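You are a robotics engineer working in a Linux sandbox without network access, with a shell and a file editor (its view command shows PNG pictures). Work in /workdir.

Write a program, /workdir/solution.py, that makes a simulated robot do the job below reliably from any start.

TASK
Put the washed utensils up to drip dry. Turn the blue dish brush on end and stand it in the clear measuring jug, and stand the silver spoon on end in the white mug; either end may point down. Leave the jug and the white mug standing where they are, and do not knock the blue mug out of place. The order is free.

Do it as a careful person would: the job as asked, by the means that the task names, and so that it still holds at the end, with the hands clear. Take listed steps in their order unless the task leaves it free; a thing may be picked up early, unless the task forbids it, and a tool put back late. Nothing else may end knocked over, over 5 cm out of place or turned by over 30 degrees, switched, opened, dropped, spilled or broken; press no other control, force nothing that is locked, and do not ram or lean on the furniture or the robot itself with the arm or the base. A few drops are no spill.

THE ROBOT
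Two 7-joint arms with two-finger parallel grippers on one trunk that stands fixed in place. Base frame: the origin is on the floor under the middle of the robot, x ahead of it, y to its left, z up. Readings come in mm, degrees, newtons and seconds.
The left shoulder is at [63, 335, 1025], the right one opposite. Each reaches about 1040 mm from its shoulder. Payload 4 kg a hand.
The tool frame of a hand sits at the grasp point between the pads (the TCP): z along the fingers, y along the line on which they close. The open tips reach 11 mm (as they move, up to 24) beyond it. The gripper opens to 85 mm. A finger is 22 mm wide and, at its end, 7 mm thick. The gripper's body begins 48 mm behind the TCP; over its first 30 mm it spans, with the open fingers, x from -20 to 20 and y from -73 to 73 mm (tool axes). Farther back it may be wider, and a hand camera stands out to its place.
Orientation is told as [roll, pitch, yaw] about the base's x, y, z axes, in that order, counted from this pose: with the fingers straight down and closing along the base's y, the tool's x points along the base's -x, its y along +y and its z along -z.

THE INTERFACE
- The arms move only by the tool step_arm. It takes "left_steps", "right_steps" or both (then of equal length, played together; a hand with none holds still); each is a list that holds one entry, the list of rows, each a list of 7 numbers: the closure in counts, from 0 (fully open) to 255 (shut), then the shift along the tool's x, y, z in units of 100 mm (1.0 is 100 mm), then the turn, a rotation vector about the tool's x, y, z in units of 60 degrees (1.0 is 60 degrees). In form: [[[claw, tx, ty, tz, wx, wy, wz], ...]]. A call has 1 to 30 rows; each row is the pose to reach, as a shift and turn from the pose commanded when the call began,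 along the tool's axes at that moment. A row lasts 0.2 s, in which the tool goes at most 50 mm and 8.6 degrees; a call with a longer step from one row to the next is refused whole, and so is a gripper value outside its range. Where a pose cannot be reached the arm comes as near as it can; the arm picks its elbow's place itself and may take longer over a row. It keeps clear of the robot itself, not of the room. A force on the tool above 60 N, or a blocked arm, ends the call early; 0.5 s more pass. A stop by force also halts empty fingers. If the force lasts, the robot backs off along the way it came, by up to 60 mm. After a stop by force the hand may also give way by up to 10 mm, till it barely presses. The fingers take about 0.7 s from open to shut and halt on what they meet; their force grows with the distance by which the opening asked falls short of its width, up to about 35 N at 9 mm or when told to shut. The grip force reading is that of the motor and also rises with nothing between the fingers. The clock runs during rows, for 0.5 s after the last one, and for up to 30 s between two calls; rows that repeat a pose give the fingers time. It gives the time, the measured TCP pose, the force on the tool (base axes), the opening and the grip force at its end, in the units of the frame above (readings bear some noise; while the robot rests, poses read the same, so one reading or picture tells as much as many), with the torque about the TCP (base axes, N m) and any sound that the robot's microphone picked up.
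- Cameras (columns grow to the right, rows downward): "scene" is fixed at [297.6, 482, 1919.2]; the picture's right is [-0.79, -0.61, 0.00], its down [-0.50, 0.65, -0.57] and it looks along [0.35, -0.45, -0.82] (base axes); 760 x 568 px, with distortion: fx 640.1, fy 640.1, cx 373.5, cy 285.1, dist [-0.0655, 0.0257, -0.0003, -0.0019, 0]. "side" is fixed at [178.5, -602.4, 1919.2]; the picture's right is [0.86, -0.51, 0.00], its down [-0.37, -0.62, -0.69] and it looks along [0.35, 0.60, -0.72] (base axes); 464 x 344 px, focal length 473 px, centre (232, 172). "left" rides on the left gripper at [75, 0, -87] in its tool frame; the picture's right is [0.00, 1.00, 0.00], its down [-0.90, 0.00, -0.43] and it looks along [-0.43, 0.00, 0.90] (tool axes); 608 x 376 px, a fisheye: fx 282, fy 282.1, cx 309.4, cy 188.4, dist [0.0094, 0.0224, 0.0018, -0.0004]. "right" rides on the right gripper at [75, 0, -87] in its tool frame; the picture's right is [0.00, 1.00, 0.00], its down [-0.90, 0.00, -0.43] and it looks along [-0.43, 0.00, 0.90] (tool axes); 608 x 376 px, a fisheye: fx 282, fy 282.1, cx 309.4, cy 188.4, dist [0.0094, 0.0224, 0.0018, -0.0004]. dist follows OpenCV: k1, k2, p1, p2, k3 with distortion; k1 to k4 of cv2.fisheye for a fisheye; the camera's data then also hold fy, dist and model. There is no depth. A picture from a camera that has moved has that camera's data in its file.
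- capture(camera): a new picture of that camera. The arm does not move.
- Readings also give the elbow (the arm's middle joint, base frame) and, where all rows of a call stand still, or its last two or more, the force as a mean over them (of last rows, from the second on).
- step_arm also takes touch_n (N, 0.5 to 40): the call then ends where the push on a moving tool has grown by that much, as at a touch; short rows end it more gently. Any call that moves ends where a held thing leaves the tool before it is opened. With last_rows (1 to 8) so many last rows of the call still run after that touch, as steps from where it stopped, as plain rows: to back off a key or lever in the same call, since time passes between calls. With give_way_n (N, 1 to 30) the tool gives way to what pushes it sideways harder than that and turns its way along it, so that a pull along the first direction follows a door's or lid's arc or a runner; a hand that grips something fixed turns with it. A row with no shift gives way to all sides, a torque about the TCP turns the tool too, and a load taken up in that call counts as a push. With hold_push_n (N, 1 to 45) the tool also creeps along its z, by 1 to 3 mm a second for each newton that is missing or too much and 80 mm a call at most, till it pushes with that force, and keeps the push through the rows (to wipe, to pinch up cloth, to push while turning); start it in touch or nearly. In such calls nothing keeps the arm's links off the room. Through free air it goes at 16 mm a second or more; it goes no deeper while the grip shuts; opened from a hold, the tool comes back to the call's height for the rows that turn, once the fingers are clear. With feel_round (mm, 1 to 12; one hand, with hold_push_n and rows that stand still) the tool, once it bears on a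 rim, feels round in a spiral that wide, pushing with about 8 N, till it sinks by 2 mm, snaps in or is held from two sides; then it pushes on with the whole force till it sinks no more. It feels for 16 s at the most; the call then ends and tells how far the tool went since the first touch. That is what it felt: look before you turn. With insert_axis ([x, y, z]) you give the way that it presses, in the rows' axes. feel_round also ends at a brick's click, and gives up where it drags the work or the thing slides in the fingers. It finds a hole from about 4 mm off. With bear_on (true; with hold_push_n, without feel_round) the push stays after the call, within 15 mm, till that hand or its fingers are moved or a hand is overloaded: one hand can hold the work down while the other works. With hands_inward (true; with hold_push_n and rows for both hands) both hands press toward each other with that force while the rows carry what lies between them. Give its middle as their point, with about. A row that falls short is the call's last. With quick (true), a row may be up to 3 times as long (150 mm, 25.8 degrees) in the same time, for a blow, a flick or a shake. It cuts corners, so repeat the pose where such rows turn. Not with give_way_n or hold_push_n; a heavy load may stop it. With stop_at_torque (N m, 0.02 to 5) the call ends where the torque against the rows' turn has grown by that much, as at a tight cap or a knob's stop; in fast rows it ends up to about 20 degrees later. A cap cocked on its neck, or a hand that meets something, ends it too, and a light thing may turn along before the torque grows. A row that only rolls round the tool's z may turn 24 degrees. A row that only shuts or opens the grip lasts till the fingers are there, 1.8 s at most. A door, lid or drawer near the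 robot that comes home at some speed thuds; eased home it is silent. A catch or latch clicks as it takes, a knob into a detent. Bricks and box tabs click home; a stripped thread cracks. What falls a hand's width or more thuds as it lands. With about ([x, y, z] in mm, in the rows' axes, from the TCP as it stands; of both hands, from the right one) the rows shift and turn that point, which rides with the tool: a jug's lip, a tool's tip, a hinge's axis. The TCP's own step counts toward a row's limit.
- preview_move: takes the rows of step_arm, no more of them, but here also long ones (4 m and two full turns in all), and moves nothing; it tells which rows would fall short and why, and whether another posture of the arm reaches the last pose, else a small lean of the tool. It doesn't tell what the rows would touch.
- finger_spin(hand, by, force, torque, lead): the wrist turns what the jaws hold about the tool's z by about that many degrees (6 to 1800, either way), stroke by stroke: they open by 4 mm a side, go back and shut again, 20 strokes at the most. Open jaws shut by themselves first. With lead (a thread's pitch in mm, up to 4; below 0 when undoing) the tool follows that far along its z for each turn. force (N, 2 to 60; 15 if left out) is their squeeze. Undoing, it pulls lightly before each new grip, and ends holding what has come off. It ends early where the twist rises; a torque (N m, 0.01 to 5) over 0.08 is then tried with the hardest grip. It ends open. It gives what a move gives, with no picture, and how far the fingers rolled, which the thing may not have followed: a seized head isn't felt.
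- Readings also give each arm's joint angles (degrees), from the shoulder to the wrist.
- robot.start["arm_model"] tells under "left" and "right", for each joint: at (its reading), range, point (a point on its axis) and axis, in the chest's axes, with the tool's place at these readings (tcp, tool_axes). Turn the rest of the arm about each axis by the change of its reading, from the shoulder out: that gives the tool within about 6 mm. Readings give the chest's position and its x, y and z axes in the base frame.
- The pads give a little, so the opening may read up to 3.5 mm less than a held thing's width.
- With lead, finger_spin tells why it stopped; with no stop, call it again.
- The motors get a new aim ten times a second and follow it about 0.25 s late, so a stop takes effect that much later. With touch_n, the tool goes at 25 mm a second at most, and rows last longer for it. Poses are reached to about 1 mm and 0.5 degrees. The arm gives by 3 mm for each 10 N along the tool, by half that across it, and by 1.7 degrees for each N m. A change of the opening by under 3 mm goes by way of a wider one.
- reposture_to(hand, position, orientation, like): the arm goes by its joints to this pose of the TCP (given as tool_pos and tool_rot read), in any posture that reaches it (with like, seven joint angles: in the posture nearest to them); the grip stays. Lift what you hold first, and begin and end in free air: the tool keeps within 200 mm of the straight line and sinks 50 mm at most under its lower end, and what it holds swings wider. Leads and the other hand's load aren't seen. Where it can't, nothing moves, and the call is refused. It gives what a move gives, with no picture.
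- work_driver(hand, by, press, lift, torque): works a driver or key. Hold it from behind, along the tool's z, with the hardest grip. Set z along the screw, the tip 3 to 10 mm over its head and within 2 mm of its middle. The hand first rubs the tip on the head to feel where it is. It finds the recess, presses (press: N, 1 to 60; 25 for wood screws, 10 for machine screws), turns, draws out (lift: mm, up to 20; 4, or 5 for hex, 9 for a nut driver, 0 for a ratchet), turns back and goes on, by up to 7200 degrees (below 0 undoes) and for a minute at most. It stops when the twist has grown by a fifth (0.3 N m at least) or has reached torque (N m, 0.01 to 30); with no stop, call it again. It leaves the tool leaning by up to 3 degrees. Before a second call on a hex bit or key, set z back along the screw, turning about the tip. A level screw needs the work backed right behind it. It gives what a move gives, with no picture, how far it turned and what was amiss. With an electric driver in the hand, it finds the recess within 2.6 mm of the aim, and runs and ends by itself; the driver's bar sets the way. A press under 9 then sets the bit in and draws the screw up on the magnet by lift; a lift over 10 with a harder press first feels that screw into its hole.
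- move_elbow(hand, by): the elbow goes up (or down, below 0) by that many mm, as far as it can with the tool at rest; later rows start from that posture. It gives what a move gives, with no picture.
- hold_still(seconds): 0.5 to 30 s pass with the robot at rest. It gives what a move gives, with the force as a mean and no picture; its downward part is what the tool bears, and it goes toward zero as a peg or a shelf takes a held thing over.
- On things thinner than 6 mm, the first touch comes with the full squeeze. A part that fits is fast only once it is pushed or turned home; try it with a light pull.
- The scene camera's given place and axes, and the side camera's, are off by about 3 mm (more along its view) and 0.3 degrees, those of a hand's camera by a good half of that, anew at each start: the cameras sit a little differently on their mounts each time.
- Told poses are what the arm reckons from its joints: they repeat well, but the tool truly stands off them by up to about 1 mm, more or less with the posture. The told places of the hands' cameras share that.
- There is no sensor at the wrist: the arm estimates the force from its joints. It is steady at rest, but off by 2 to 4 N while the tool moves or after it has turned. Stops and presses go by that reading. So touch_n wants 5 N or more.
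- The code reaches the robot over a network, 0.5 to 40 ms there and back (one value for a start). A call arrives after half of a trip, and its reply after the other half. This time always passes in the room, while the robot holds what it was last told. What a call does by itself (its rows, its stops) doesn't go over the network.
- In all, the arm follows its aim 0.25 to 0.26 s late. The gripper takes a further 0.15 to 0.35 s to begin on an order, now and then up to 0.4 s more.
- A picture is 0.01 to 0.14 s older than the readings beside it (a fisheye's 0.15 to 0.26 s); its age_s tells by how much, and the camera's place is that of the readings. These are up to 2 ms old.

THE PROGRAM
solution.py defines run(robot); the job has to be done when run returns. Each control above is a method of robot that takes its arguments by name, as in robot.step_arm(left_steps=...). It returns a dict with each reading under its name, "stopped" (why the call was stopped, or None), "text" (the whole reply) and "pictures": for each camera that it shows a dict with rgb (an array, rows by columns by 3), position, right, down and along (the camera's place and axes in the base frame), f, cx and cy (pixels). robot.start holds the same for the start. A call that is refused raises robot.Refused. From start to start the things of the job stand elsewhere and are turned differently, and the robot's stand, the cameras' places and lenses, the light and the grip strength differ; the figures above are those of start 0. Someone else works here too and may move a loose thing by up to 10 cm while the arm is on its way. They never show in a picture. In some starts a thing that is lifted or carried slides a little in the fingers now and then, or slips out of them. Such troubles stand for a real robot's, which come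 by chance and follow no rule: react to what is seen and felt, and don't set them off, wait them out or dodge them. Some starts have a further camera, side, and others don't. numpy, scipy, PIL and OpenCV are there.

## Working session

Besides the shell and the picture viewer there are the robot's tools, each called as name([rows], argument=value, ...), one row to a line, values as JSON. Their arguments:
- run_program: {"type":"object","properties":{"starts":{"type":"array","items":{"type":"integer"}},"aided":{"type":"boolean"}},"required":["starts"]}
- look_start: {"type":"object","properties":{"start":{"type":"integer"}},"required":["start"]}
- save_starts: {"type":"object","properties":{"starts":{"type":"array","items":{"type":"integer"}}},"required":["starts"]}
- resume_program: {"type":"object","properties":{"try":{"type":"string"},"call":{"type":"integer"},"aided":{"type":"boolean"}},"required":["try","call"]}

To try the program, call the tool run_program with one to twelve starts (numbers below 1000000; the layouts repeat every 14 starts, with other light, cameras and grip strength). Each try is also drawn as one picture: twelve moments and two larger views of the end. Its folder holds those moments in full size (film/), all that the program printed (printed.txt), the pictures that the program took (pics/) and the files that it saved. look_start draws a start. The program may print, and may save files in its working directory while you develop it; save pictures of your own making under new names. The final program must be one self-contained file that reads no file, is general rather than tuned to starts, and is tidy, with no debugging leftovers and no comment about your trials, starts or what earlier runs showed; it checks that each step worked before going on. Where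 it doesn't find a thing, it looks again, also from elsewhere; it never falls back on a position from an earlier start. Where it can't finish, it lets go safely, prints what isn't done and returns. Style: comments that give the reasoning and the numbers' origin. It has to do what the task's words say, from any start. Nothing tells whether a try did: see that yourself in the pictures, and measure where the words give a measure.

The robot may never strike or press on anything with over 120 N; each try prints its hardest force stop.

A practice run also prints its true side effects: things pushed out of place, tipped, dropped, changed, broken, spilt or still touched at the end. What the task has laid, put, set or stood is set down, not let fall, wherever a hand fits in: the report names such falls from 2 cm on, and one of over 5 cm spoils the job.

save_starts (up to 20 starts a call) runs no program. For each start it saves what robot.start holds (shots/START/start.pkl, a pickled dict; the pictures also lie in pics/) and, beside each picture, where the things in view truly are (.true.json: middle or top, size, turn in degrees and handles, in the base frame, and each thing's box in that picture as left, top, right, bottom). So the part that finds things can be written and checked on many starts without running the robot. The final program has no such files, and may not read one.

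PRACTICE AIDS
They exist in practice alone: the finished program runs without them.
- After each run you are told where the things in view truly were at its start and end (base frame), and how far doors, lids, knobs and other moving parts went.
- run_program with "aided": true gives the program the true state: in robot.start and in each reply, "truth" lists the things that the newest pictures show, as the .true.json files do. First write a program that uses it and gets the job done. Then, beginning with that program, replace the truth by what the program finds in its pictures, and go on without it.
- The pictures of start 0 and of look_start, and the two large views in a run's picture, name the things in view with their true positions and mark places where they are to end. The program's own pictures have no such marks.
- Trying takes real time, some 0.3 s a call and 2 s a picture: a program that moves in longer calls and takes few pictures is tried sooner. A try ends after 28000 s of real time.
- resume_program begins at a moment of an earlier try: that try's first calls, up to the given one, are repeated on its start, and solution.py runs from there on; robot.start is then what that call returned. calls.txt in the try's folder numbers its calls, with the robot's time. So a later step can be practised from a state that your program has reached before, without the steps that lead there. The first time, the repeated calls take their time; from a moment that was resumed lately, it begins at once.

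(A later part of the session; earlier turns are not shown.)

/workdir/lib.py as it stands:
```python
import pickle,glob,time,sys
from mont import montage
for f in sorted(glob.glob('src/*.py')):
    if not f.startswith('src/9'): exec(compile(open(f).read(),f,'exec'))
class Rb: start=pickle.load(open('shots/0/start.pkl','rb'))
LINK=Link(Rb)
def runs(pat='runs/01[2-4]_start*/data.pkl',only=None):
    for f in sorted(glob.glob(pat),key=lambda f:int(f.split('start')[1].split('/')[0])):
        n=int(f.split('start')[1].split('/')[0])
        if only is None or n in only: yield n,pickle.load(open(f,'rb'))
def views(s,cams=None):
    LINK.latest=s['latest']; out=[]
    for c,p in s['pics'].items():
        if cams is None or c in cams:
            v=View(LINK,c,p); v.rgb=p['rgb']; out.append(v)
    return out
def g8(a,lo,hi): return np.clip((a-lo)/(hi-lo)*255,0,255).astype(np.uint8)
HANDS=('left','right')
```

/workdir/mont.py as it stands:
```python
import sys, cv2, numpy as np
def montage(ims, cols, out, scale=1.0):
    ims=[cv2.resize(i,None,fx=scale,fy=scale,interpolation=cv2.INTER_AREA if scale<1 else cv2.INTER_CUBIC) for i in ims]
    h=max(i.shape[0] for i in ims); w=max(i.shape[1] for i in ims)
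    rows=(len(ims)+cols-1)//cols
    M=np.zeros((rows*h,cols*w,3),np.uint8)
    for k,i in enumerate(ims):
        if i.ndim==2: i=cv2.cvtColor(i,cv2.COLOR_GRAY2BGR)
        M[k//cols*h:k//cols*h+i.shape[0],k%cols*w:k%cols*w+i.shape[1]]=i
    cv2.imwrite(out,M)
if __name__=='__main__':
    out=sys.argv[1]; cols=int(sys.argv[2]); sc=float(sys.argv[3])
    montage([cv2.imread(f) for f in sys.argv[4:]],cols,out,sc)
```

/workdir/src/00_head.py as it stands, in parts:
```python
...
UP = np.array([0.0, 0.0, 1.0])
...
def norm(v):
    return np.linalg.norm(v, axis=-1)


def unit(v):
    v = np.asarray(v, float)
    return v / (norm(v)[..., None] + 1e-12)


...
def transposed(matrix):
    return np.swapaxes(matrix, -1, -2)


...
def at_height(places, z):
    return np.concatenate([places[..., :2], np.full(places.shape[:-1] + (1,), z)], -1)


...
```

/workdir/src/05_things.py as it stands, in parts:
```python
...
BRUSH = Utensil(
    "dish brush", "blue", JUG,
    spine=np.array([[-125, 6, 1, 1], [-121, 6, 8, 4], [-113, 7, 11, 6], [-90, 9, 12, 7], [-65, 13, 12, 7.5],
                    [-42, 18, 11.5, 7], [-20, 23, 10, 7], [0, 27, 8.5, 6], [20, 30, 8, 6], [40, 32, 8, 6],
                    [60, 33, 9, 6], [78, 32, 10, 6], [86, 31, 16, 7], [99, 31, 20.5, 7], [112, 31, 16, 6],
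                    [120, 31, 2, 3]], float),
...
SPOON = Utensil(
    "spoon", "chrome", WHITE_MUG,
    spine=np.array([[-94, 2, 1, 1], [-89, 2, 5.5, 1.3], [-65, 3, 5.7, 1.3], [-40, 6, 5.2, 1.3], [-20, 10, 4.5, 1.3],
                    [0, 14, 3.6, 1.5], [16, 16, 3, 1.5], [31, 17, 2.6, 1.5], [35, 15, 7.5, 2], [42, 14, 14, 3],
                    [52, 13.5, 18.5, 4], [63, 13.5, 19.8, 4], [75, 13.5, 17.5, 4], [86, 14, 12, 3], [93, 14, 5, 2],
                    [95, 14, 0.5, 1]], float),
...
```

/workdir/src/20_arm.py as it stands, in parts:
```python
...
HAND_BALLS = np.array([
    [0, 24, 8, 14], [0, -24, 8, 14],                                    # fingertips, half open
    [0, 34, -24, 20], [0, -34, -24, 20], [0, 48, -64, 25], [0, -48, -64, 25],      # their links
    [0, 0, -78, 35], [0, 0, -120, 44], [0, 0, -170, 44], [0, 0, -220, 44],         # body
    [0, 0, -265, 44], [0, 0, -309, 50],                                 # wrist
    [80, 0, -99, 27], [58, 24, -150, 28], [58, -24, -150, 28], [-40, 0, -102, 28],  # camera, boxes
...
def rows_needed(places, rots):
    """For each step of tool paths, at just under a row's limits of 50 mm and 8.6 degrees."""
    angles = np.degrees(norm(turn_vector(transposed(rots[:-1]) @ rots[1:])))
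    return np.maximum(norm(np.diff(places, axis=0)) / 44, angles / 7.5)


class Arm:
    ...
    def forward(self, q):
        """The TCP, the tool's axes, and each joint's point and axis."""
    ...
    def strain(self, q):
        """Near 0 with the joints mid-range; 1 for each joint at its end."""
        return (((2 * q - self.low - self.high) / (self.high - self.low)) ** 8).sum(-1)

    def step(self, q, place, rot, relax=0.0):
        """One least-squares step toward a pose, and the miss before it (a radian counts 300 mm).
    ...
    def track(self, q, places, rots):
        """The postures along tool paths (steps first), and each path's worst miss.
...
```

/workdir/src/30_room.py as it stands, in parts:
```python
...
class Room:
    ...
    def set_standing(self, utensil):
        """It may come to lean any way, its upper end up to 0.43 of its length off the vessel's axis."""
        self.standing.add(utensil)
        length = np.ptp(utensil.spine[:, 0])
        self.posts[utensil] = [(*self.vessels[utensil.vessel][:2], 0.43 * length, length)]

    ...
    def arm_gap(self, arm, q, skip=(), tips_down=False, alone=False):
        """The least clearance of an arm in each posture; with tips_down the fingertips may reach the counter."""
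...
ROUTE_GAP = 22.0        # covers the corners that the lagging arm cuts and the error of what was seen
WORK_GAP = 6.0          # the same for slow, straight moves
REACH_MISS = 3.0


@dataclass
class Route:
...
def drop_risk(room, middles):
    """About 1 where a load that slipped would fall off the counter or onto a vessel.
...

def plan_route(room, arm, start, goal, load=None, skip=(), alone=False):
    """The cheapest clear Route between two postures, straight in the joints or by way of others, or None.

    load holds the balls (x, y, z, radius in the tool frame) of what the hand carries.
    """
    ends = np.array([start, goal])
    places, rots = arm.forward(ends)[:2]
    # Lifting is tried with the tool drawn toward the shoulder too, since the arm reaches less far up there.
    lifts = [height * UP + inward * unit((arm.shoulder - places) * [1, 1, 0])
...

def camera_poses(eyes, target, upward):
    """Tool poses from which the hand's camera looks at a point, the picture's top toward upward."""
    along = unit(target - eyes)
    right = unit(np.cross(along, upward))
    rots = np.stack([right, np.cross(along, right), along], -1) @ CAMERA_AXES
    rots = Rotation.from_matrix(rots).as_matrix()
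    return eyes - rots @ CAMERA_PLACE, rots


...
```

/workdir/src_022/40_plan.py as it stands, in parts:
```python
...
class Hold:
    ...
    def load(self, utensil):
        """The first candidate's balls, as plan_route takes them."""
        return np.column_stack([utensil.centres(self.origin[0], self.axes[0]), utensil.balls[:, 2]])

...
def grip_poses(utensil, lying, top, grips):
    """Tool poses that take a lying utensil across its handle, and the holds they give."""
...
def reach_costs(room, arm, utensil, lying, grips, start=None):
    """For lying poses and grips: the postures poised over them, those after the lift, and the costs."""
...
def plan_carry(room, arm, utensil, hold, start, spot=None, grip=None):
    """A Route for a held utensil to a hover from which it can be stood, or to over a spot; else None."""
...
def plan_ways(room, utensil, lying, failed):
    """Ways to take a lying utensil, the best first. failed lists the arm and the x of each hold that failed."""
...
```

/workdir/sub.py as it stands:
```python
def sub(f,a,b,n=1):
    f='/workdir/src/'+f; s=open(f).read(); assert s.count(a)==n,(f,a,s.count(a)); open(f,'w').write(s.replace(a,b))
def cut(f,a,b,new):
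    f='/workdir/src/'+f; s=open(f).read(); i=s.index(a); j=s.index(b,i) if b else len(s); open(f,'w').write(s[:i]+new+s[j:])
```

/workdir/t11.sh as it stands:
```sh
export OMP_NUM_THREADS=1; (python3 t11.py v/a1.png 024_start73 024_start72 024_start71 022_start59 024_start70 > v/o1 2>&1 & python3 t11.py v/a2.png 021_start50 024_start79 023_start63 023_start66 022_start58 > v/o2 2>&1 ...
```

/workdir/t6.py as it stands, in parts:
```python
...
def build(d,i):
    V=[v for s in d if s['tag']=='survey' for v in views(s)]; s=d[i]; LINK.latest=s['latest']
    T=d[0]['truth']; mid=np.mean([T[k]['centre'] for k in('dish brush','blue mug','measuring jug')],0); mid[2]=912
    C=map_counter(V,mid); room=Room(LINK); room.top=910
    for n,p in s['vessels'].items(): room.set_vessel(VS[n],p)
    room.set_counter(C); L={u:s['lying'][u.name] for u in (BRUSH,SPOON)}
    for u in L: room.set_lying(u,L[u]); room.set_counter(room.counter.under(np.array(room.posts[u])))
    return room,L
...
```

View /workdir/v/a.png

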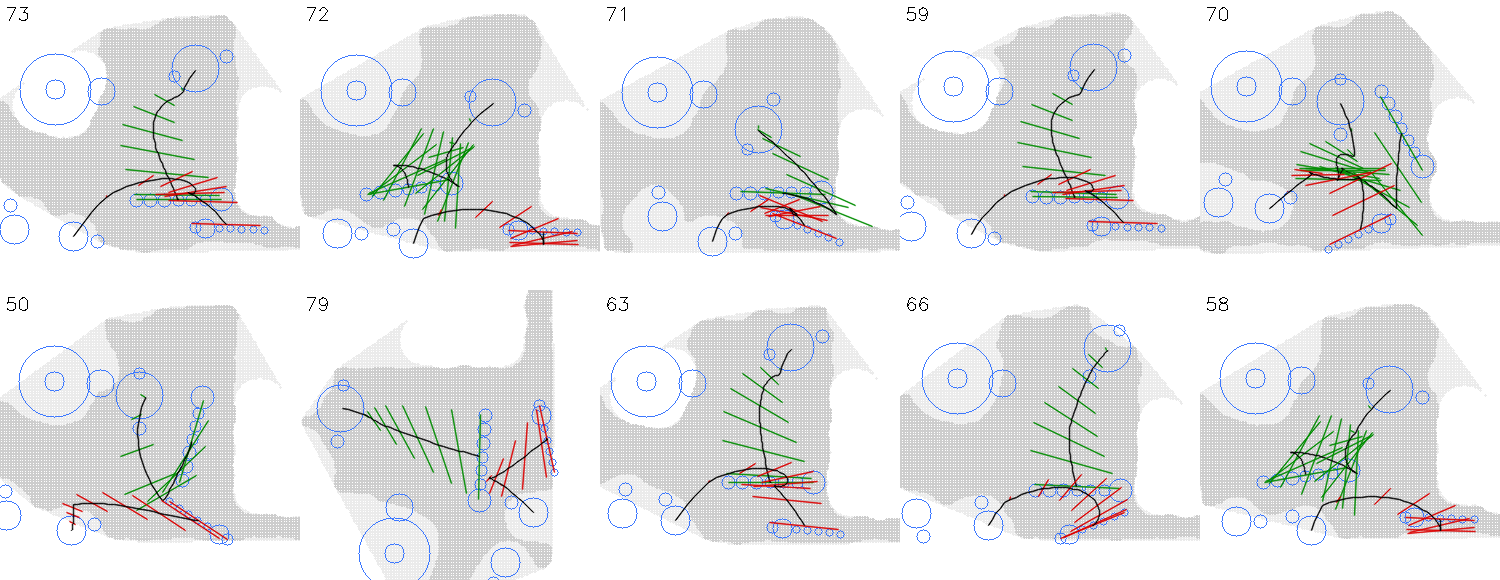

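```bash
cd /workdir && cat > ed.py <<'EOF'
from sub import *
cut('30_room.py','def plan_route','def camera_poses','''def joint_paths(arm, start, goal):
    """Tool paths (steps first) between two postures, straight in the joints or by way of other postures."""
    ends = np.array([start, goal])
    places, rots = arm.forward(ends)[:2]
    # Lifting is tried with the tool drawn toward the shoulder too, since the arm reaches less far up there.
    lifts = np.array([height * UP + inward * unit((arm.shoulder - places) * [1, 1, 0])
                      for height, inward in ((0, 0), (60, 0), (120, 30), (200, 80))])
    raised = np.tile(ends, (len(lifts), 1, 1))
    for _ in range(12):
        raised = arm.step(raised, places + lifts, rots)[0]
    ways = [(u, v) for u in raised[:, 0] for v in raised[:3, 1]]
    for k, swerve in enumerate(np.random.default_rng(0).normal(0, 0.25, (24, 7))):
        u, v = raised[k % 3 + 1, 0], raised[k % 2, 1]
        middle = np.clip((u + v) / 2 + swerve - [0, 0.15, 0, 0, 0, 0, 0], arm.low + 0.1, arm.high - 0.1)
        ways += [(u, middle), (middle, v)]
    corners = np.array([(start, u, v, goal) for u, v in ways])
    lengths = np.cumsum(norm(np.diff(corners, axis=1, prepend=corners[:, :1])) + 1e-6, 1)
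    paths = np.array([[np.interp(SHARES * length[-1], length, joint) for joint in way.T]
                      for way, length in zip(corners, lengths)])
    return arm.forward(paths.transpose(2, 0, 1))[:2]


def low_paths(room, arm, start, goal, load):
    """Tool paths that take a load low to some place mid-counter, do most of the turn there, and rise only then."""
    def ramp(begin, end):
        return np.interp(SHARES, [begin, end], [0, 1])[:, None, None]

    places, rots = arm.forward(start + (0.4 * ramp(0, 1) + 0.6 * ramp(0.25, 0.75)) * (goal - start))[:2]
    balls = np.vstack([load, HAND_BALLS])
    centres = balls[:, :3] @ transposed(rots)
    # The point that is led lies under the load's middle, level with the lowest part of load and hand.
    led = centres[..., :len(load), :].mean(-2)
    led[..., 2] = (centres[..., 2] - balls[:, 3]).min(-1)
    first, last = (places + led)[[0, -1], 0]
    stops = at_height(room.counter.places(50, 60), first[2])
    paths = first + ramp(0, 0.25) * (stops - first) + ramp(0.75, 1) * (last - stops) * [1, 1, 0]
    paths = np.concatenate([paths + ramp(*span) * (last - first) * UP for span in ((0.3, 0.75), (0.65, 0.85))], 1)
    return paths - led, np.broadcast_to(rots, paths.shape + (3,))


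def plan_route(room, arm, start, goal, load=None, skip=()):
    """The cheapest clear Route between two postures, or None.

    load holds the balls (x, y, z, radius in the tool frame) of what the hand carries.
    """
    places, rots = joint_paths(arm, start, goal)
    if load is not None:
        places, rots = (np.concatenate(pair, 1) for pair in zip((places, rots), low_paths(room, arm, start, goal, load)))
    postures, miss = arm.track(start, places, rots)
    gaps = room.arm_gap(arm, postures, skip)
    cost = 0.5 * norm(np.diff(postures, axis=0)).sum(0) + arm.strain(postures).max(0) + arm.strain(postures[-1])
    if load is not None:
        centres = places[:, :, None] + load[:, :3] @ transposed(rots)
        over = centres[..., 2] - room.top - load[:, 3]
        gaps = np.minimum(gaps, np.minimum(room.gaps(centres, load[:, 3], skip), over).min(-1))
        cost += 0.4 * (rows_needed(places, rots) * drop_risk(room, centres[1:].mean(-2))).sum(0)
    # A tight place at either end may be left or entered, as long as the way there is no tighter.
    needed = np.minimum(gaps[0] + norm(places - places[0]) / 8,
                        np.maximum(gaps[-1], WORK_GAP) + norm(places - places[-1]) / 8)
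    cost += np.maximum(0, 50 - gaps).mean(0) / 10
    cost[(miss > REACH_MISS) | (gaps < np.minimum(ROUTE_GAP, needed - 2)).any(0)] = np.inf
    best = np.argmin(cost)
    return Route(places[1:, best], rots[1:, best], postures[-1, best], cost[best]) if np.isfinite(cost[best]) else None


''')
sub('30_room.py','''REACH_MISS = 3.0
''','''REACH_MISS = 3.0
SHARES = np.linspace(0, 1, 49)      # where a route is checked: about every 20 mm or 4 degrees
''')
EOF
python3 ed.py; grep -n "alone" src/*.py | cut -c1-150; time sh t11.sh
```

```text
src/30_room.py:60:    def arm_gap(self, arm, q, skip=(), tips_down=False, alone=False):
src/30_room.py:68:        if alone:
src/30_room.py:177:def plan_view(room, arm, target, distance, turned, tilted, alone):
src/30_room.py:188:    gap = room.arm_gap(arm, q, alone=alone)
src/40_plan.py:94:    gaps = room.arm_gap(arm, postures, skip=(utensil,), tips_down=True, alone=True).min(0)
src/40_plan.py:137:def stand_cost(room, arm, utensil, hold, q, alone=True):
src/40_plan.py:145:    gaps = room.arm_gap(arm, postures, (utensil,), alone=alone).min(0)
src/90_job.py:46:                   for choice in plan_view(self.room, arm, target, distance, swing, tilt, alone=not only)]
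src/90_job.py:310:        if np.isinf(stand_cost(room, arm, utensil, hold, postures[best], alone=False)[0]):
024_start73 | d h[54, 179, 234, 249] in[138, 183, 143, 146] | s h[38, 43, 38, 95] in[59, 154, 154, 144]
024_start72 | d h[48, 138, 192, 114] in[133, 180, 198, 188] | d h[41, 54, 54, 142] in[160, 122, 122, 129] | s h[38, 43, 38, 95] in[48, 122, 122, 112]
024_start71 | d h[43, 54, 125, 199] in[140, 120, 120, 134] | s h[38, 43, 38, 95] in[60, 120, 120, 112]
022_start59 | d h[50, 109, 160, 209] in[136, 112, 98, 114] | s h[38, 43, 38, 95] in[63, 156, 156, 146]
024_start70 | d h[50, 155, 148, 111] in[66, 85, 142, 196] | d h[43, 54, 125, 199] in[202, 190, 192, 206] | s h[38, 44, 38, 95] in[42, 94, 94, 94]
risk brush 0.567 spoon 0.406
021_start50 | d h[40, 40, 54, 142] in[110, 184, 184, 190] | s h[39, 42, 85, 133] in[56, 104, 104, 92]
024_start79 | d h[51, 133, 273, 262] in[184, 168, 182, 112] | s h[46, 146, 207, 169] in[16, 4, 4, 40]
023_start63 | d h[49, 110, 159, 205] in[139, 115, 110, 117] | s h[38, 43, 38, 95] in[42, 132, 132, 125]
023_start66 | d h[50, 145, 256, 246] in[132, 170, 161, 92] | s h[40, 51, 95, 107] in[36, 40, 66, 84]
022_start58 | d h[48, 138, 193, 114] in[135, 182, 201, 190] | d h[41, 54, 54, 142] in[160, 121, 121, 129] | s h[38, 43, 38, 95] in[50, 121, 119, 112]
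risk brush 0.649 spoon 0.707
real	0m43.001s
user	1m21.050s
sys	0m2.236s
```

View /workdir/v/a.png

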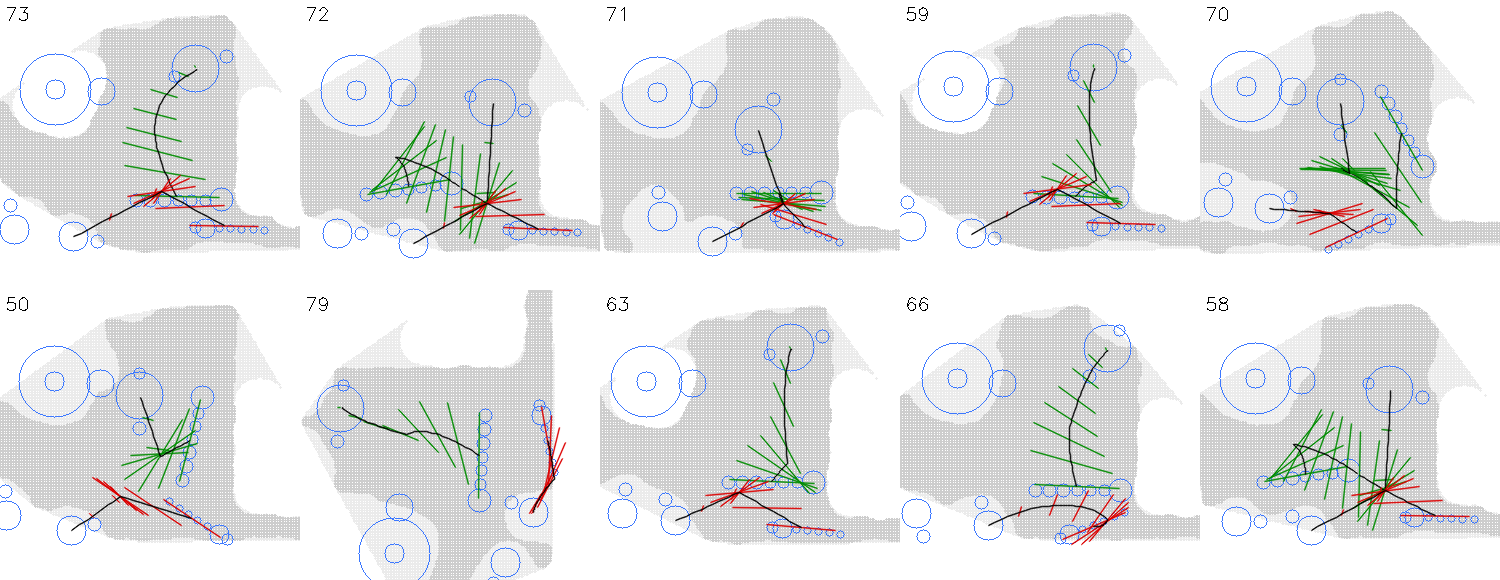

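```bash
cd /workdir && cat > t13.py <<'EOF'
from lib import *
from t6 import build
import itertools
_pr=plan_route
def plan_route(room,arm,start,goal,load=None,skip=()):
    r=_pr(room,arm,start,goal,load,skip)
    places,rots=low_paths(room,arm,start,goal,load); post,miss=arm.track(start,places,rots)
    ga=room.arm_gap(arm,post,skip); c=places[:,:,None]+load[:,:3]@transposed(rots); gl=np.minimum(room.gaps(c,load[:,3],skip),c[...,2]-910-load[:,3]).min(-1)
    ok=miss<3; risk=0.4*(rows_needed(places,rots)*drop_risk(room,c[1:].mean(-2))).sum(0)
    g=np.minimum(ga,gl); needed=np.minimum(g[0]+norm(places-places[0])/8,np.maximum(g[-1],6)+norm(places-places[-1])/8); lim=np.minimum(22,needed-2)
    oa=(ga>=lim).all(0); ol=(gl>=lim).all(0); f=ok&oa&ol
    print('   n',len(ok),'reach',ok.sum(),'arm',oa.sum(),'load',ol.sum(),'reach&arm',(ok&oa).sum(),'all',f.sum(),'best',risk[f].min().round(1) if f.any() else None,'chosen',r and r.cost.round(1),np.degrees(start).round(),np.degrees(goal).round())
    return r
for f,u in (('024_start79',SPOON),('023_start66',SPOON),('023_start66',BRUSH),('024_start79',BRUSH),('024_start73',BRUSH)):
    d=pickle.load(open('runs/%s/data.pkl'%f,'rb')); room,L=build(d,min(i for i,s in enumerate(d) if s['tag']=='take')); LINK.latest=d[0]['latest']
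    if u is SPOON: room.set_standing(BRUSH)
    w=next(plan_ways(room,u,L[u],[])); print(f,u.name,w.arm.name,w.grip.round(2))
    _,lifted,c=reach_costs(room,w.arm,u,L[u],w.grip); h=grip_poses(u,L[u],910,w.grip)[2]; r=plan_carry(room,w.arm,u,h,lifted[0],w.spot,w.grip)
EOF
python3 t13.py
```

```text
024_start79 spoon right [-26.     0.38   1.     0.     0.3 ]
023_start66 spoon right [-26.     0.21   1.     0.     0.  ]
023_start66 dish brush right [-7.0e+01  3.0e-02 -1.0e+00  0.0e+00  3.6e+00]
024_start79 dish brush left [-53.     0.21  -1.     0.     0.  ]
024_start73 dish brush right [-53.     0.21  -1.     0.     0.  ]
```

```bash
cd /workdir && sed -i 's/^for f,u in/import lib; lib.plan_route=plan_route\nfor f,u in/' t13.py && python3 t13.py
```

```text
024_start79 spoon right [-26.     0.38   1.     0.     0.3 ]
   n 160 reach 24 arm 0 load 38 reach&arm 0 all 0 best None chosen 11.9 [ 51.  55.   6.  36.   8.  71. -37.] [ 20.  37. -17.  72. -66.  64. -79.]
   n 160 reach 25 arm 0 load 38 reach&arm 0 all 0 best None chosen 12.1 [ 51.  55.   6.  36.   8.  71. -37.] [ 19.  31. -19.  84. -72.  51. -75.]
023_start66 spoon right [-26.     0.21   1.     0.     0.  ]
   n 144 reach 16 arm 16 load 47 reach&arm 16 all 14 best 3.0 chosen 6.5 [18. 35. -6. 74. -9. 72. 91.] [86. 42. 19. 74. 77. 64. 68.]
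   n 144 reach 14 arm 15 load 44 reach&arm 14 all 13 best 3.0 chosen 7.1 [18. 35. -6. 74. -9. 72. 91.] [85. 50. 21. 58. 68. 75. 76.]
023_start66 dish brush right [-7.0e+01  3.0e-02 -1.0e+00  0.0e+00  3.6e+00]
   n 144 reach 15 arm 16 load 46 reach&arm 13 all 8 best 4.2 chosen 7.4 [ 37.  62.   6.  18.  -4. 101.  55.] [15. 46. -1. 51.  0. -8.  1.]
   n 144 reach 16 arm 14 load 44 reach&arm 14 all 9 best 4.2 chosen 7.8 [ 37.  62.   6.  18.  -4. 101.  55.] [ 36.  51.  44.  50.   5.  -2. -38.]
024_start79 dish brush left [-53.     0.21  -1.     0.     0.  ]
   n 160 reach 95 arm 45 load 36 reach&arm 43 all 14 best 3.4 chosen 6.8 [-2. 51.  2. 42. -0. 99.  7.] [  2.  44.  24.  48.  62.  65. -85.]
   n 160 reach 102 arm 51 load 37 reach&arm 49 all 18 best 3.4 chosen 6.9 [-2. 51.  2. 42. -0. 99.  7.] [  3.  36.  26.  64.  67.  50. -91.]
024_start73 dish brush right [-53.     0.21  -1.     0.     0.  ]
   n 106 reach 19 arm 20 load 54 reach&arm 17 all 11 best 3.8 chosen 6.6 [33. 52.  6. 39.  6. 94. 62.] [ -4.  44. -24.  51. -23.  11.  40.]
   n 106 reach 21 arm 20 load 50 reach&arm 19 all 10 best 3.7 chosen 6.9 [33. 52.  6. 39.  6. 94. 62.] [11. 40. -1. 54. -1.  6.  2.]
   n 106 reach 22 arm 20 load 55 reach&arm 20 all 13 best 3.8 chosen 6.6 [33. 52.  6. 39.  6. 94. 62.] [ -7.  48. -25.  43. -43.  25.  63.]
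```

```bash
cd /workdir && ls && cat mk.sh && wc -l src/*.py && cat src/00_head.py src/05_things.py src/20_arm.py
```

```text
base.py
dev_aided.py
dev_drop.py
dev_grip.py
dev_prof.py
dev_tail.py
dset.py
e1.py
e10.py
e11.py
e12.py
e13.py
e14.py
e15.py
e16.py
e17.py
e18.py
e19.py
e2.py
e20.py
e21.py
e22.py
e23.py
e24.py
e25.py
e26.py
e27.py
e28.py
e28.sh
e29.py
e3.py
e30.py
e31.py
e32.py
e33.py
e34.py
e35.py
e36.py
e37.py
e38.py
e39.py
e4.py
e40.py
e41.py
e42.py
e43.py
e5.py
e6.py
e7.py
e8.py
e9.py
ed.py
lib.py
mk.sh
mont.py
par.sh
pics
rep.sh
runs
shots
solution.py
src
src_022
start0
sub.py
t1.py
t10.py
t11.py
t11.sh
t12.py
t13.py
t2.py
t3.py
t4.py
t5.py
t6.py
t7.py
t8.py
t9.py
v
cd /workdir; cat src/*.py > solution.py; [ "$1" = final ] || cat dev_tail.py >> solution.py; python3 -c "import ast;ast.parse(open('solution.py').read())"; wc -l solution.py
   76 src/00_head.py
  122 src/05_things.py
  199 src/20_arm.py
  140 src/25_view.py
  233 src/26_find.py
   91 src/27_counter.py
  195 src/30_room.py
  251 src/40_plan.py
  412 src/90_job.py
 1719 total
"""Stand the dish brush in the measuring jug and the spoon in the white mug.

Lengths are in mm and angles in radians, in the base frame, unless a name or comment says otherwise.
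"""
from copy import copy
from dataclasses import dataclass
from functools import cached_property
from itertools import combinations, islice

import cv2
import numpy as np
from scipy import ndimage
from scipy.spatial import ConvexHull
from scipy.spatial.transform import Rotation, Slerp

UP = np.array([0.0, 0.0, 1.0])


class Setback(Exception):
    """A step did not work out; the caller looks again and has another go."""


# ---------------------------------------------------------------- geometry

def norm(v):
    return np.linalg.norm(v, axis=-1)


def unit(v):
    v = np.asarray(v, float)
    return v / (norm(v)[..., None] + 1e-12)


def turn(rotvec):
    """Rotation matrices for rotation vectors of any leading shape."""
    rotvec = np.asarray(rotvec, float)
    return Rotation.from_rotvec(rotvec.reshape(-1, 3)).as_matrix().reshape(rotvec.shape + (3,))


def turn_vector(matrix):
    return Rotation.from_matrix(matrix.reshape(-1, 3, 3)).as_rotvec().reshape(matrix.shape[:-1])


def rotate(matrix, v):
    return (matrix @ np.asarray(v, float)[..., None])[..., 0]


def transposed(matrix):
    return np.swapaxes(matrix, -1, -2)


def heading(angle):
    """Level unit vectors at these angles from the base's x."""
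    return np.stack([np.cos(angle), np.sin(angle), np.zeros_like(angle, float)], -1)


def bearing(v):
    return np.arctan2(v[..., 1], v[..., 0])


def bell(distance, width):
    return np.exp(-(distance / width) ** 2)


def grid(*axes):
    """All combinations, one to a row."""
    return np.stack(np.meshgrid(*axes, indexing="ij"), -1).reshape(-1, len(axes))


def at_height(places, z):
    return np.concatenate([places[..., :2], np.full(places.shape[:-1] + (1,), z)], -1)


RING = heading(np.linspace(0, 2 * np.pi, 16, endpoint=False))


# ---------------------------------------------------------------- the things (shapes measured on close pictures)

@dataclass(frozen=True, eq=False)
class Vessel:
    name: str
    look: str               # "clear", "blue" or "white"
    foot_radius: float
    rim_radius: float
    height: float
    floor: float            # height of the inside bottom
    handle: np.ndarray      # rows of distance from the axis and height, along the handle's middle
    posts: tuple            # upright cylinders that cover it: distance toward the handle, radius, height
    least_score: float      # about two thirds of what a clear view of it scores


@dataclass(frozen=True, eq=False)
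class Utensil:
    """Its own frame lies on the counter under its middle, x toward the head and z up.

    A lying pose is the x and y of its middle, its yaw, and its roll: after a fall it may lie any side up.
    """
    name: str
    look: str               # "blue" or "chrome"
    vessel: Vessel
    spine: np.ndarray       # rows of x, z, half width and half thickness along it
    keel: tuple             # one more such row, for what the head stands on
    neck: float             # x where the head begins
    balance: float          # x of its centre of mass
    rolls: tuple            # degrees at which it can also come to rest
    balls: np.ndarray       # rows of x, z and radius that cover it
    grips: tuple            # to stand it by, head down: x of each grip, and a cost
    other_grips: tuple      # x of further grips, to lay it elsewhere by
    tilts: tuple            # degrees by which the fingers may point toward the head, the best first
    lean: float             # from the middle of the vessel's bottom to just short of its rim
    blind_cost: float       # of a grip from which the hand's camera doesn't see the head
    least_score: float      # about two thirds of what a clear view of it scores

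    def point(self, x):
        """The middle of the handle at x."""
        return np.stack([x, 0 * x, np.interp(x, self.spine[:, 0], self.spine[:, 1])], -1)

    def tangent(self, x):
        return unit(self.point(x + 10) - self.point(x - 10))

    def width(self, x, closing):
        """What fingers feel that grip it at x, closing along this direction of its frame."""
        section = [np.interp([x - 8, x + 8], self.spine[:, 0], half).max() for half in self.spine.T[2:]]
        return 2 * norm(closing[..., 1:] * section)

    @cached_property
    def stations(self):
        """The spine's rows at even steps along the outline."""
        way = np.concatenate([[0], np.cumsum(norm(np.diff(self.spine[:, ::2], axis=0)))])
        return np.column_stack([np.interp(np.linspace(0, way[-1], 38), way, column) for column in self.spine.T])

    @cached_property
    def rests(self):
        """Rolls, and for each the pitch and the height of its middle where its centre of mass lies lowest."""
        x, z, half_width, half_thickness = np.vstack([self.stations, self.keel]).T
        rolls, slopes = np.linspace(0, 2 * np.pi, 72, endpoint=False), np.linspace(-0.25, 0.25, 101)
        cos, sin = np.cos(rolls)[:, None], np.sin(rolls)[:, None]
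        underside = (z - self.middle) * cos - np.hypot(half_width * sin, half_thickness * cos)
        support = (underside[:, None] - slopes[:, None] * (x - self.balance)).min(-1)
        slope = slopes[support.argmax(1)]
        return rolls, np.arctan(slope), slope * self.balance - support.max(1)

    @property
    def middle(self):
        return (self.spine[:, 1] + self.spine[:, 3]).max() / 2

    def lying_frames(self, poses, top):
        """Its origins and axes in lying poses."""
        rolls, pitches, heights = self.rests
        pitch, height = (np.interp(poses[..., 3], rolls, values, period=2 * np.pi) for values in (pitches, heights))
        axes = Rotation.from_euler("ZYX", np.stack([poses[..., 2], pitch, poses[..., 3]], -1)).as_matrix()
        return at_height(poses, top) + np.multiply.outer(height, UP) - self.middle * axes[..., 2], axes

    def centres(self, origins, axes):
        """Where its balls are, for frames of any leading shape."""
        return origins[..., None, :] + np.insert(self.balls[:, :2], 1, 0, axis=1) @ transposed(axes)


MUG_HANDLE = np.array([[44, 80], [56, 82], [67, 74], [72, 58], [68, 41], [56, 30], [44, 28]], float)
MUG_POSTS = ((0, 39, 95), (60, 19, 88))
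WHITE_MUG = Vessel("white mug", "white", 38, 39, 95, 10, MUG_HANDLE, MUG_POSTS, 0.5)
BLUE_MUG = Vessel("blue mug", "blue", 38, 39, 95, 10, MUG_HANDLE, MUG_POSTS, 0.7)
JUG = Vessel("measuring jug", "clear", 48, 60, 145, 7,
             np.array([[66, 133], [80, 134], [92, 130], [96, 110], [96, 85], [95, 60], [94, 40]], float),
             ((0, 60, 145), (83, 19, 142), (-56, 16, 145)), 0.33)
KETTLE = Vessel("kettle", "white", 88, 65, 215, 0,
                np.array([[75, 195], [105, 197], [128, 188], [135, 150], [133, 110], [125, 70], [95, 55]], float),
                ((0, 92, 220), (0, 25, 248), (115, 35, 212)), 0.45)
VESSELS = (JUG, WHITE_MUG, BLUE_MUG, KETTLE)

# The nearer the head it is taken, the deeper it lies in the pads and the better it is balanced; at -53 the
# fingers still end 20 mm over the jug's rim. It goes head down, since head up it would lean by over 40 degrees.
BRUSH = Utensil(
    "dish brush", "blue", JUG,
    spine=np.array([[-125, 6, 1, 1], [-121, 6, 8, 4], [-113, 7, 11, 6], [-90, 9, 12, 7], [-65, 13, 12, 7.5],
                    [-42, 18, 11.5, 7], [-20, 23, 10, 7], [0, 27, 8.5, 6], [20, 30, 8, 6], [40, 32, 8, 6],
                    [60, 33, 9, 6], [78, 32, 10, 6], [86, 31, 16, 7], [99, 31, 20.5, 7], [112, 31, 16, 6],
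                    [120, 31, 2, 3]], float),
    keel=(100, 3, 24, 3), neck=70, balance=15, rolls=(-140, -100, 100, 140),
    balls=np.array([[-113, 7, 12], [-78, 11, 13], [-42, 18, 12], [-8, 25, 11], [26, 31, 10], [60, 33, 11],
                    [100, 19, 26]], float),
    grips=((-53, 0.0), (-70, 3.0)), other_grips=(15, -30, 40, 58, -65, -90, -110),
    tilts=(12, 22, 2, 32, -8, -18), lean=np.radians(19), blind_cost=0.0, least_score=0.37)

# The handle lies flat at its end, so it is taken where it has risen to 9 mm; that is still
# 120 mm from the bowl's tip, and the mug is 85 mm deep.
SPOON = Utensil(
    "spoon", "chrome", WHITE_MUG,
    spine=np.array([[-94, 2, 1, 1], [-89, 2, 5.5, 1.3], [-65, 3, 5.7, 1.3], [-40, 6, 5.2, 1.3], [-20, 10, 4.5, 1.3],
                    [0, 14, 3.6, 1.5], [16, 16, 3, 1.5], [31, 17, 2.6, 1.5], [35, 15, 7.5, 2], [42, 14, 14, 3],
                    [52, 13.5, 18.5, 4], [63, 13.5, 19.8, 4], [75, 13.5, 17.5, 4], [86, 14, 12, 3], [93, 14, 5, 2],
                    [95, 14, 0.5, 1]], float),
    keel=(63, 6, 10, 6), neck=30, balance=25, rolls=(180,),
    balls=np.array([[-88, 2, 6], [-60, 4, 6], [-32, 8, 6], [-4, 13, 6], [25, 17, 6], [60, 12, 19], [84, 13, 10]], float),
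    grips=((-26, 0.0), (-38, 2.5)), other_grips=(-5, 18, -35, -60, -82),
    tilts=(12, 22, 2, 30), lean=np.radians(20), blind_cost=2.0, least_score=0.3)


# ---------------------------------------------------------------- arms

TOOL_AT_ZERO = np.diag([-1.0, 1.0, -1.0])       # the tool's axes where roll, pitch and yaw read 0
FULL_OPENING = 85.0
TIP_REACH = 24.0                                # the most that the fingertips stand beyond the TCP
FINGER_HALF_WIDTH = 11.0
CAMERA_PLACE = np.array([75.0, 0.0, -87.0])     # the hand's camera, in the tool frame
CAMERA_AXES = np.array([[0, 1, 0], [-0.902, 0, -0.431], [-0.431, 0, 0.902]])

# Balls (x, y, z, radius in the tool frame) that cover the hand, measured on pictures of it.
HAND_BALLS = np.array([
    [0, 24, 8, 14], [0, -24, 8, 14],                                    # fingertips, half open
    [0, 34, -24, 20], [0, -34, -24, 20], [0, 48, -64, 25], [0, -48, -64, 25],      # their links
    [0, 0, -78, 35], [0, 0, -120, 44], [0, 0, -170, 44], [0, 0, -220, 44],         # body
    [0, 0, -265, 44], [0, 0, -309, 50],                                 # wrist
    [80, 0, -99, 27], [58, 24, -150, 28], [58, -24, -150, 28], [-40, 0, -102, 28],  # camera, boxes
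], float)
TIP_BALLS, FINGER_BALLS = 2, 6
LINK_RADIUS = 52.0
LINK_STATIONS = np.linspace(0, 1, 6)[:, None]
BALL_RADII = np.concatenate([HAND_BALLS[:, 3], np.full(2 * len(LINK_STATIONS), LINK_RADIUS)])


def rows_needed(places, rots):
    """For each step of tool paths, at just under a row's limits of 50 mm and 8.6 degrees."""
    angles = np.degrees(norm(turn_vector(transposed(rots[:-1]) @ rots[1:])))
    return np.maximum(norm(np.diff(places, axis=0)) / 44, angles / 7.5)


class Arm:
    """One arm: its kinematics (for whole batches of postures) and its moves."""

    def __init__(self, link, name):
        self.link, self.name = link, name
        start = link.robot.start
        model = start["arm_model"][name]
        chest, origin = np.array(start["chest axes"]).T, np.array(start["chest position"])
        self.zero = np.radians(model["at"])
        self.low, self.high = np.radians(model["range"]).T
        self.points = np.array(model["point"]) @ chest.T + origin
        self.axes = unit(model["axis"]) @ chest.T
        self.crosses = np.cross(np.eye(3), self.axes[:, None])
        self.tcp = chest @ model["tcp"] + origin
        self.tool = Rotation.from_matrix(chest @ np.array(model["tool_axes"]).T).as_matrix()
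        self.shoulder = self.points[1]
        self.claw = 0

    def read(self, what):
        return np.array(self.link.latest[f"{self.name}_{what}"], float)

    @property
    def joints(self):
        return np.radians(self.read("joint angles"))

    @property
    def pose(self):
        rot = Rotation.from_euler("xyz", self.read("tool_rot"), degrees=True).as_matrix()
        return self.read("tool_pos"), rot @ TOOL_AT_ZERO

    @property
    def opening(self):
        return float(self.read("gripper_width"))

    @property
    def holding(self):
        """The thinnest that can be between the fingers is the spoon's handle on edge, 2.6 mm."""
        return self.claw == 255 and self.opening > 1.2

    def forward(self, q):
        """The TCP, the tool's axes, and each joint's point and axis."""
        change = q - self.zero
        rot, shift, points, axes = np.eye(3), np.zeros(change.shape[:-1] + (3,)), [], []
        for i, cross in enumerate(self.crosses):
            points.append(rot @ self.points[i] + shift)
            angle = change[..., i, None, None]
            rot = rot @ (np.eye(3) + np.sin(angle) * cross + (1 - np.cos(angle)) * (cross @ cross))
            axes.append(rot @ self.axes[i])
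            shift = points[-1] - rot @ self.points[i]
        return rot @ self.tcp + shift, rot @ self.tool, np.stack(points, -2), np.stack(axes, -2)

    def balls(self, q):
        """The centres that go with BALL_RADII."""
        place, rot, points, _ = self.forward(q)
        shoulder, elbow, wrist = (points[..., i, None, :] for i in (1, 3, 5))
        return np.concatenate([place[..., None, :] + HAND_BALLS[:, :3] @ transposed(rot),
                               wrist + (elbow - wrist) * LINK_STATIONS,
                               elbow + (shoulder - elbow) * LINK_STATIONS], -2)

    def strain(self, q):
        """Near 0 with the joints mid-range; 1 for each joint at its end."""
        return (((2 * q - self.low - self.high) / (self.high - self.low)) ** 8).sum(-1)

    def step(self, q, place, rot, relax=0.0):
        """One least-squares step toward a pose, and the miss before it (a radian counts 300 mm).

        With relax, the arm's spare freedom raises the elbow and leaves the joints' ends.
        """
        now, now_rot, points, axes = self.forward(q)
        miss = np.concatenate([(place - now) / 300, turn_vector(rot @ transposed(now_rot))], -1)
        size = norm(miss)
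        miss *= np.minimum(1, 0.4 / (size + 1e-9))[..., None]
        columns = np.concatenate([np.cross(axes, now[..., None, :] - points) / 300, axes], -1)
        wish = np.zeros_like(q)
        if relax:
            wish -= 1.5 * relax * ((2 * q - self.low - self.high) / (self.high - self.low)) ** 5
            lever = points[..., 3:4, :] - points[..., :3, :]
            wish[..., :3] += relax * np.cross(axes[..., :3, :], lever)[..., 2] / 420
        jacobian = transposed(columns)
        rest = miss - rotate(jacobian, wish)
        change = wish + (columns @ np.linalg.solve(jacobian @ columns + 1e-3 * np.eye(6), rest[..., None]))[..., 0]
        return np.clip(q + change, self.low + 0.02, self.high - 0.02), 300 * size

    def solve(self, place, rot):
        """Elbow-up postures for a batch of poses, and by how much each misses."""
        q = np.tile(np.radians([0.0, 25, 0, 75, 0, 60, 0]), (len(place), 1))
        home = self.forward(q[0])[0]
        q[:, 0] = (bearing(place - self.shoulder) - bearing(home - self.shoulder)) * self.axes[0, 2]
        _, guess, _, axes = self.forward(q)
        roll = turn_vector(rot @ transposed(guess))
        q[:, 6] = np.clip((roll * axes[:, 6]).sum(-1), self.low[6] + 0.3, self.high[6] - 0.3)
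        for k in range(45):
            q, miss = self.step(q, place, rot, relax=0.15 if k < 36 else 0.0)
        return q, miss

    def track(self, q, places, rots):
        """The postures along tool paths (steps first), and each path's worst miss.

        The controller follows rows by the least change of its joints, so doing the same here
        tells where the elbow and the wrist will be.
        """
        q = np.broadcast_to(q, places.shape[1:-1] + (7,))
        postures, worst = [], 0.0
        for place, rot in zip(places, rots):
            for _ in range(3):
                q, miss = self.step(q, place, rot)
            postures.append(q)
            worst = np.maximum(worst, miss)
        return np.array(postures), worst

    def _rows(self, places, rots, **options):
        here, rot = self.pose
        shifts, turns = (places - here) @ rot / 100, np.degrees(turn_vector(rot.T @ rots)) / 60
        rows = [[self.claw, *shift.tolist(), *w.tolist()] for shift, w in zip(shifts, turns)]
        return self.link.call("step_arm", **{f"{self.name}_steps": [rows]}, **options)

    def follow(self, places, rots, pace=1.0, **options):
        """Go from here along a path; pace 1 is just under a row's limit. Tells why it stopped, if it did."""
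        here, rot = self.pose
        places, rots = np.concatenate([[here], places]), np.concatenate([[rot], rots])
        done = np.concatenate([[0], np.cumsum(rows_needed(places, rots) + 1e-6)])
        marks = np.linspace(0, done[-1], int(np.ceil(done[-1] / pace)) + 1)[1:]
        places = np.stack([np.interp(marks, done, column) for column in places.T], -1)
        rots = Slerp(done, Rotation.from_matrix(rots))(marks).as_matrix()
        # Rows are turns from the call's first pose, so one call must stay under half a turn.
        for part in np.array_split(np.arange(len(marks)), int(np.ceil(len(marks) / min(30, 21 / pace)))):
            stopped = self._rows(places[part], rots[part], **options)["stopped"]
            if stopped:
                return stopped
            if norm(self.pose[0] - places[part[-1]]) > 12:
                return "the arm fell short"
        return None

    def shift(self, by, pace=0.5, **options):
        here, rot = self.pose
        return self.follow([here + by], [rot], pace, **options)

    def feel_down(self, depth):
        """Go down by depth at most; tells whether the tool came to bear on something.

        The estimated force drifts by as much as a touch, so only a second stop at the same height counts.
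        """
        goal, last = self.pose[0][2] - depth, np.inf
        while self.pose[0][2] > goal + 1 and self.shift((goal - self.pose[0][2]) * UP, 0.08, touch_n=5):
            if last - self.pose[0][2] < 2.5:
                return True
            last = self.pose[0][2]
        return False

    def set_opening(self, width):
        self.claw = int(round(255 * (1 - width / FULL_OPENING)))
        self.link.call("step_arm", **{f"{self.name}_steps": [[[self.claw, 0, 0, 0, 0, 0, 0]] * 2]})


class Link:
    """The robot, its arms and its newest readings."""

    def __init__(self, robot):
        self.robot, self.latest = robot, robot.start
        self.arms = [Arm(self, "left"), Arm(self, "right")]
        self.fixed_cameras = [name for name in ("scene", "side") if name in robot.start["pictures"]]

    def call(self, control, **arguments):
        self.latest = getattr(self.robot, control)(**arguments)
        return self.latest

    def other(self, arm):
        return self.arms[1 - self.arms.index(arm)]
```

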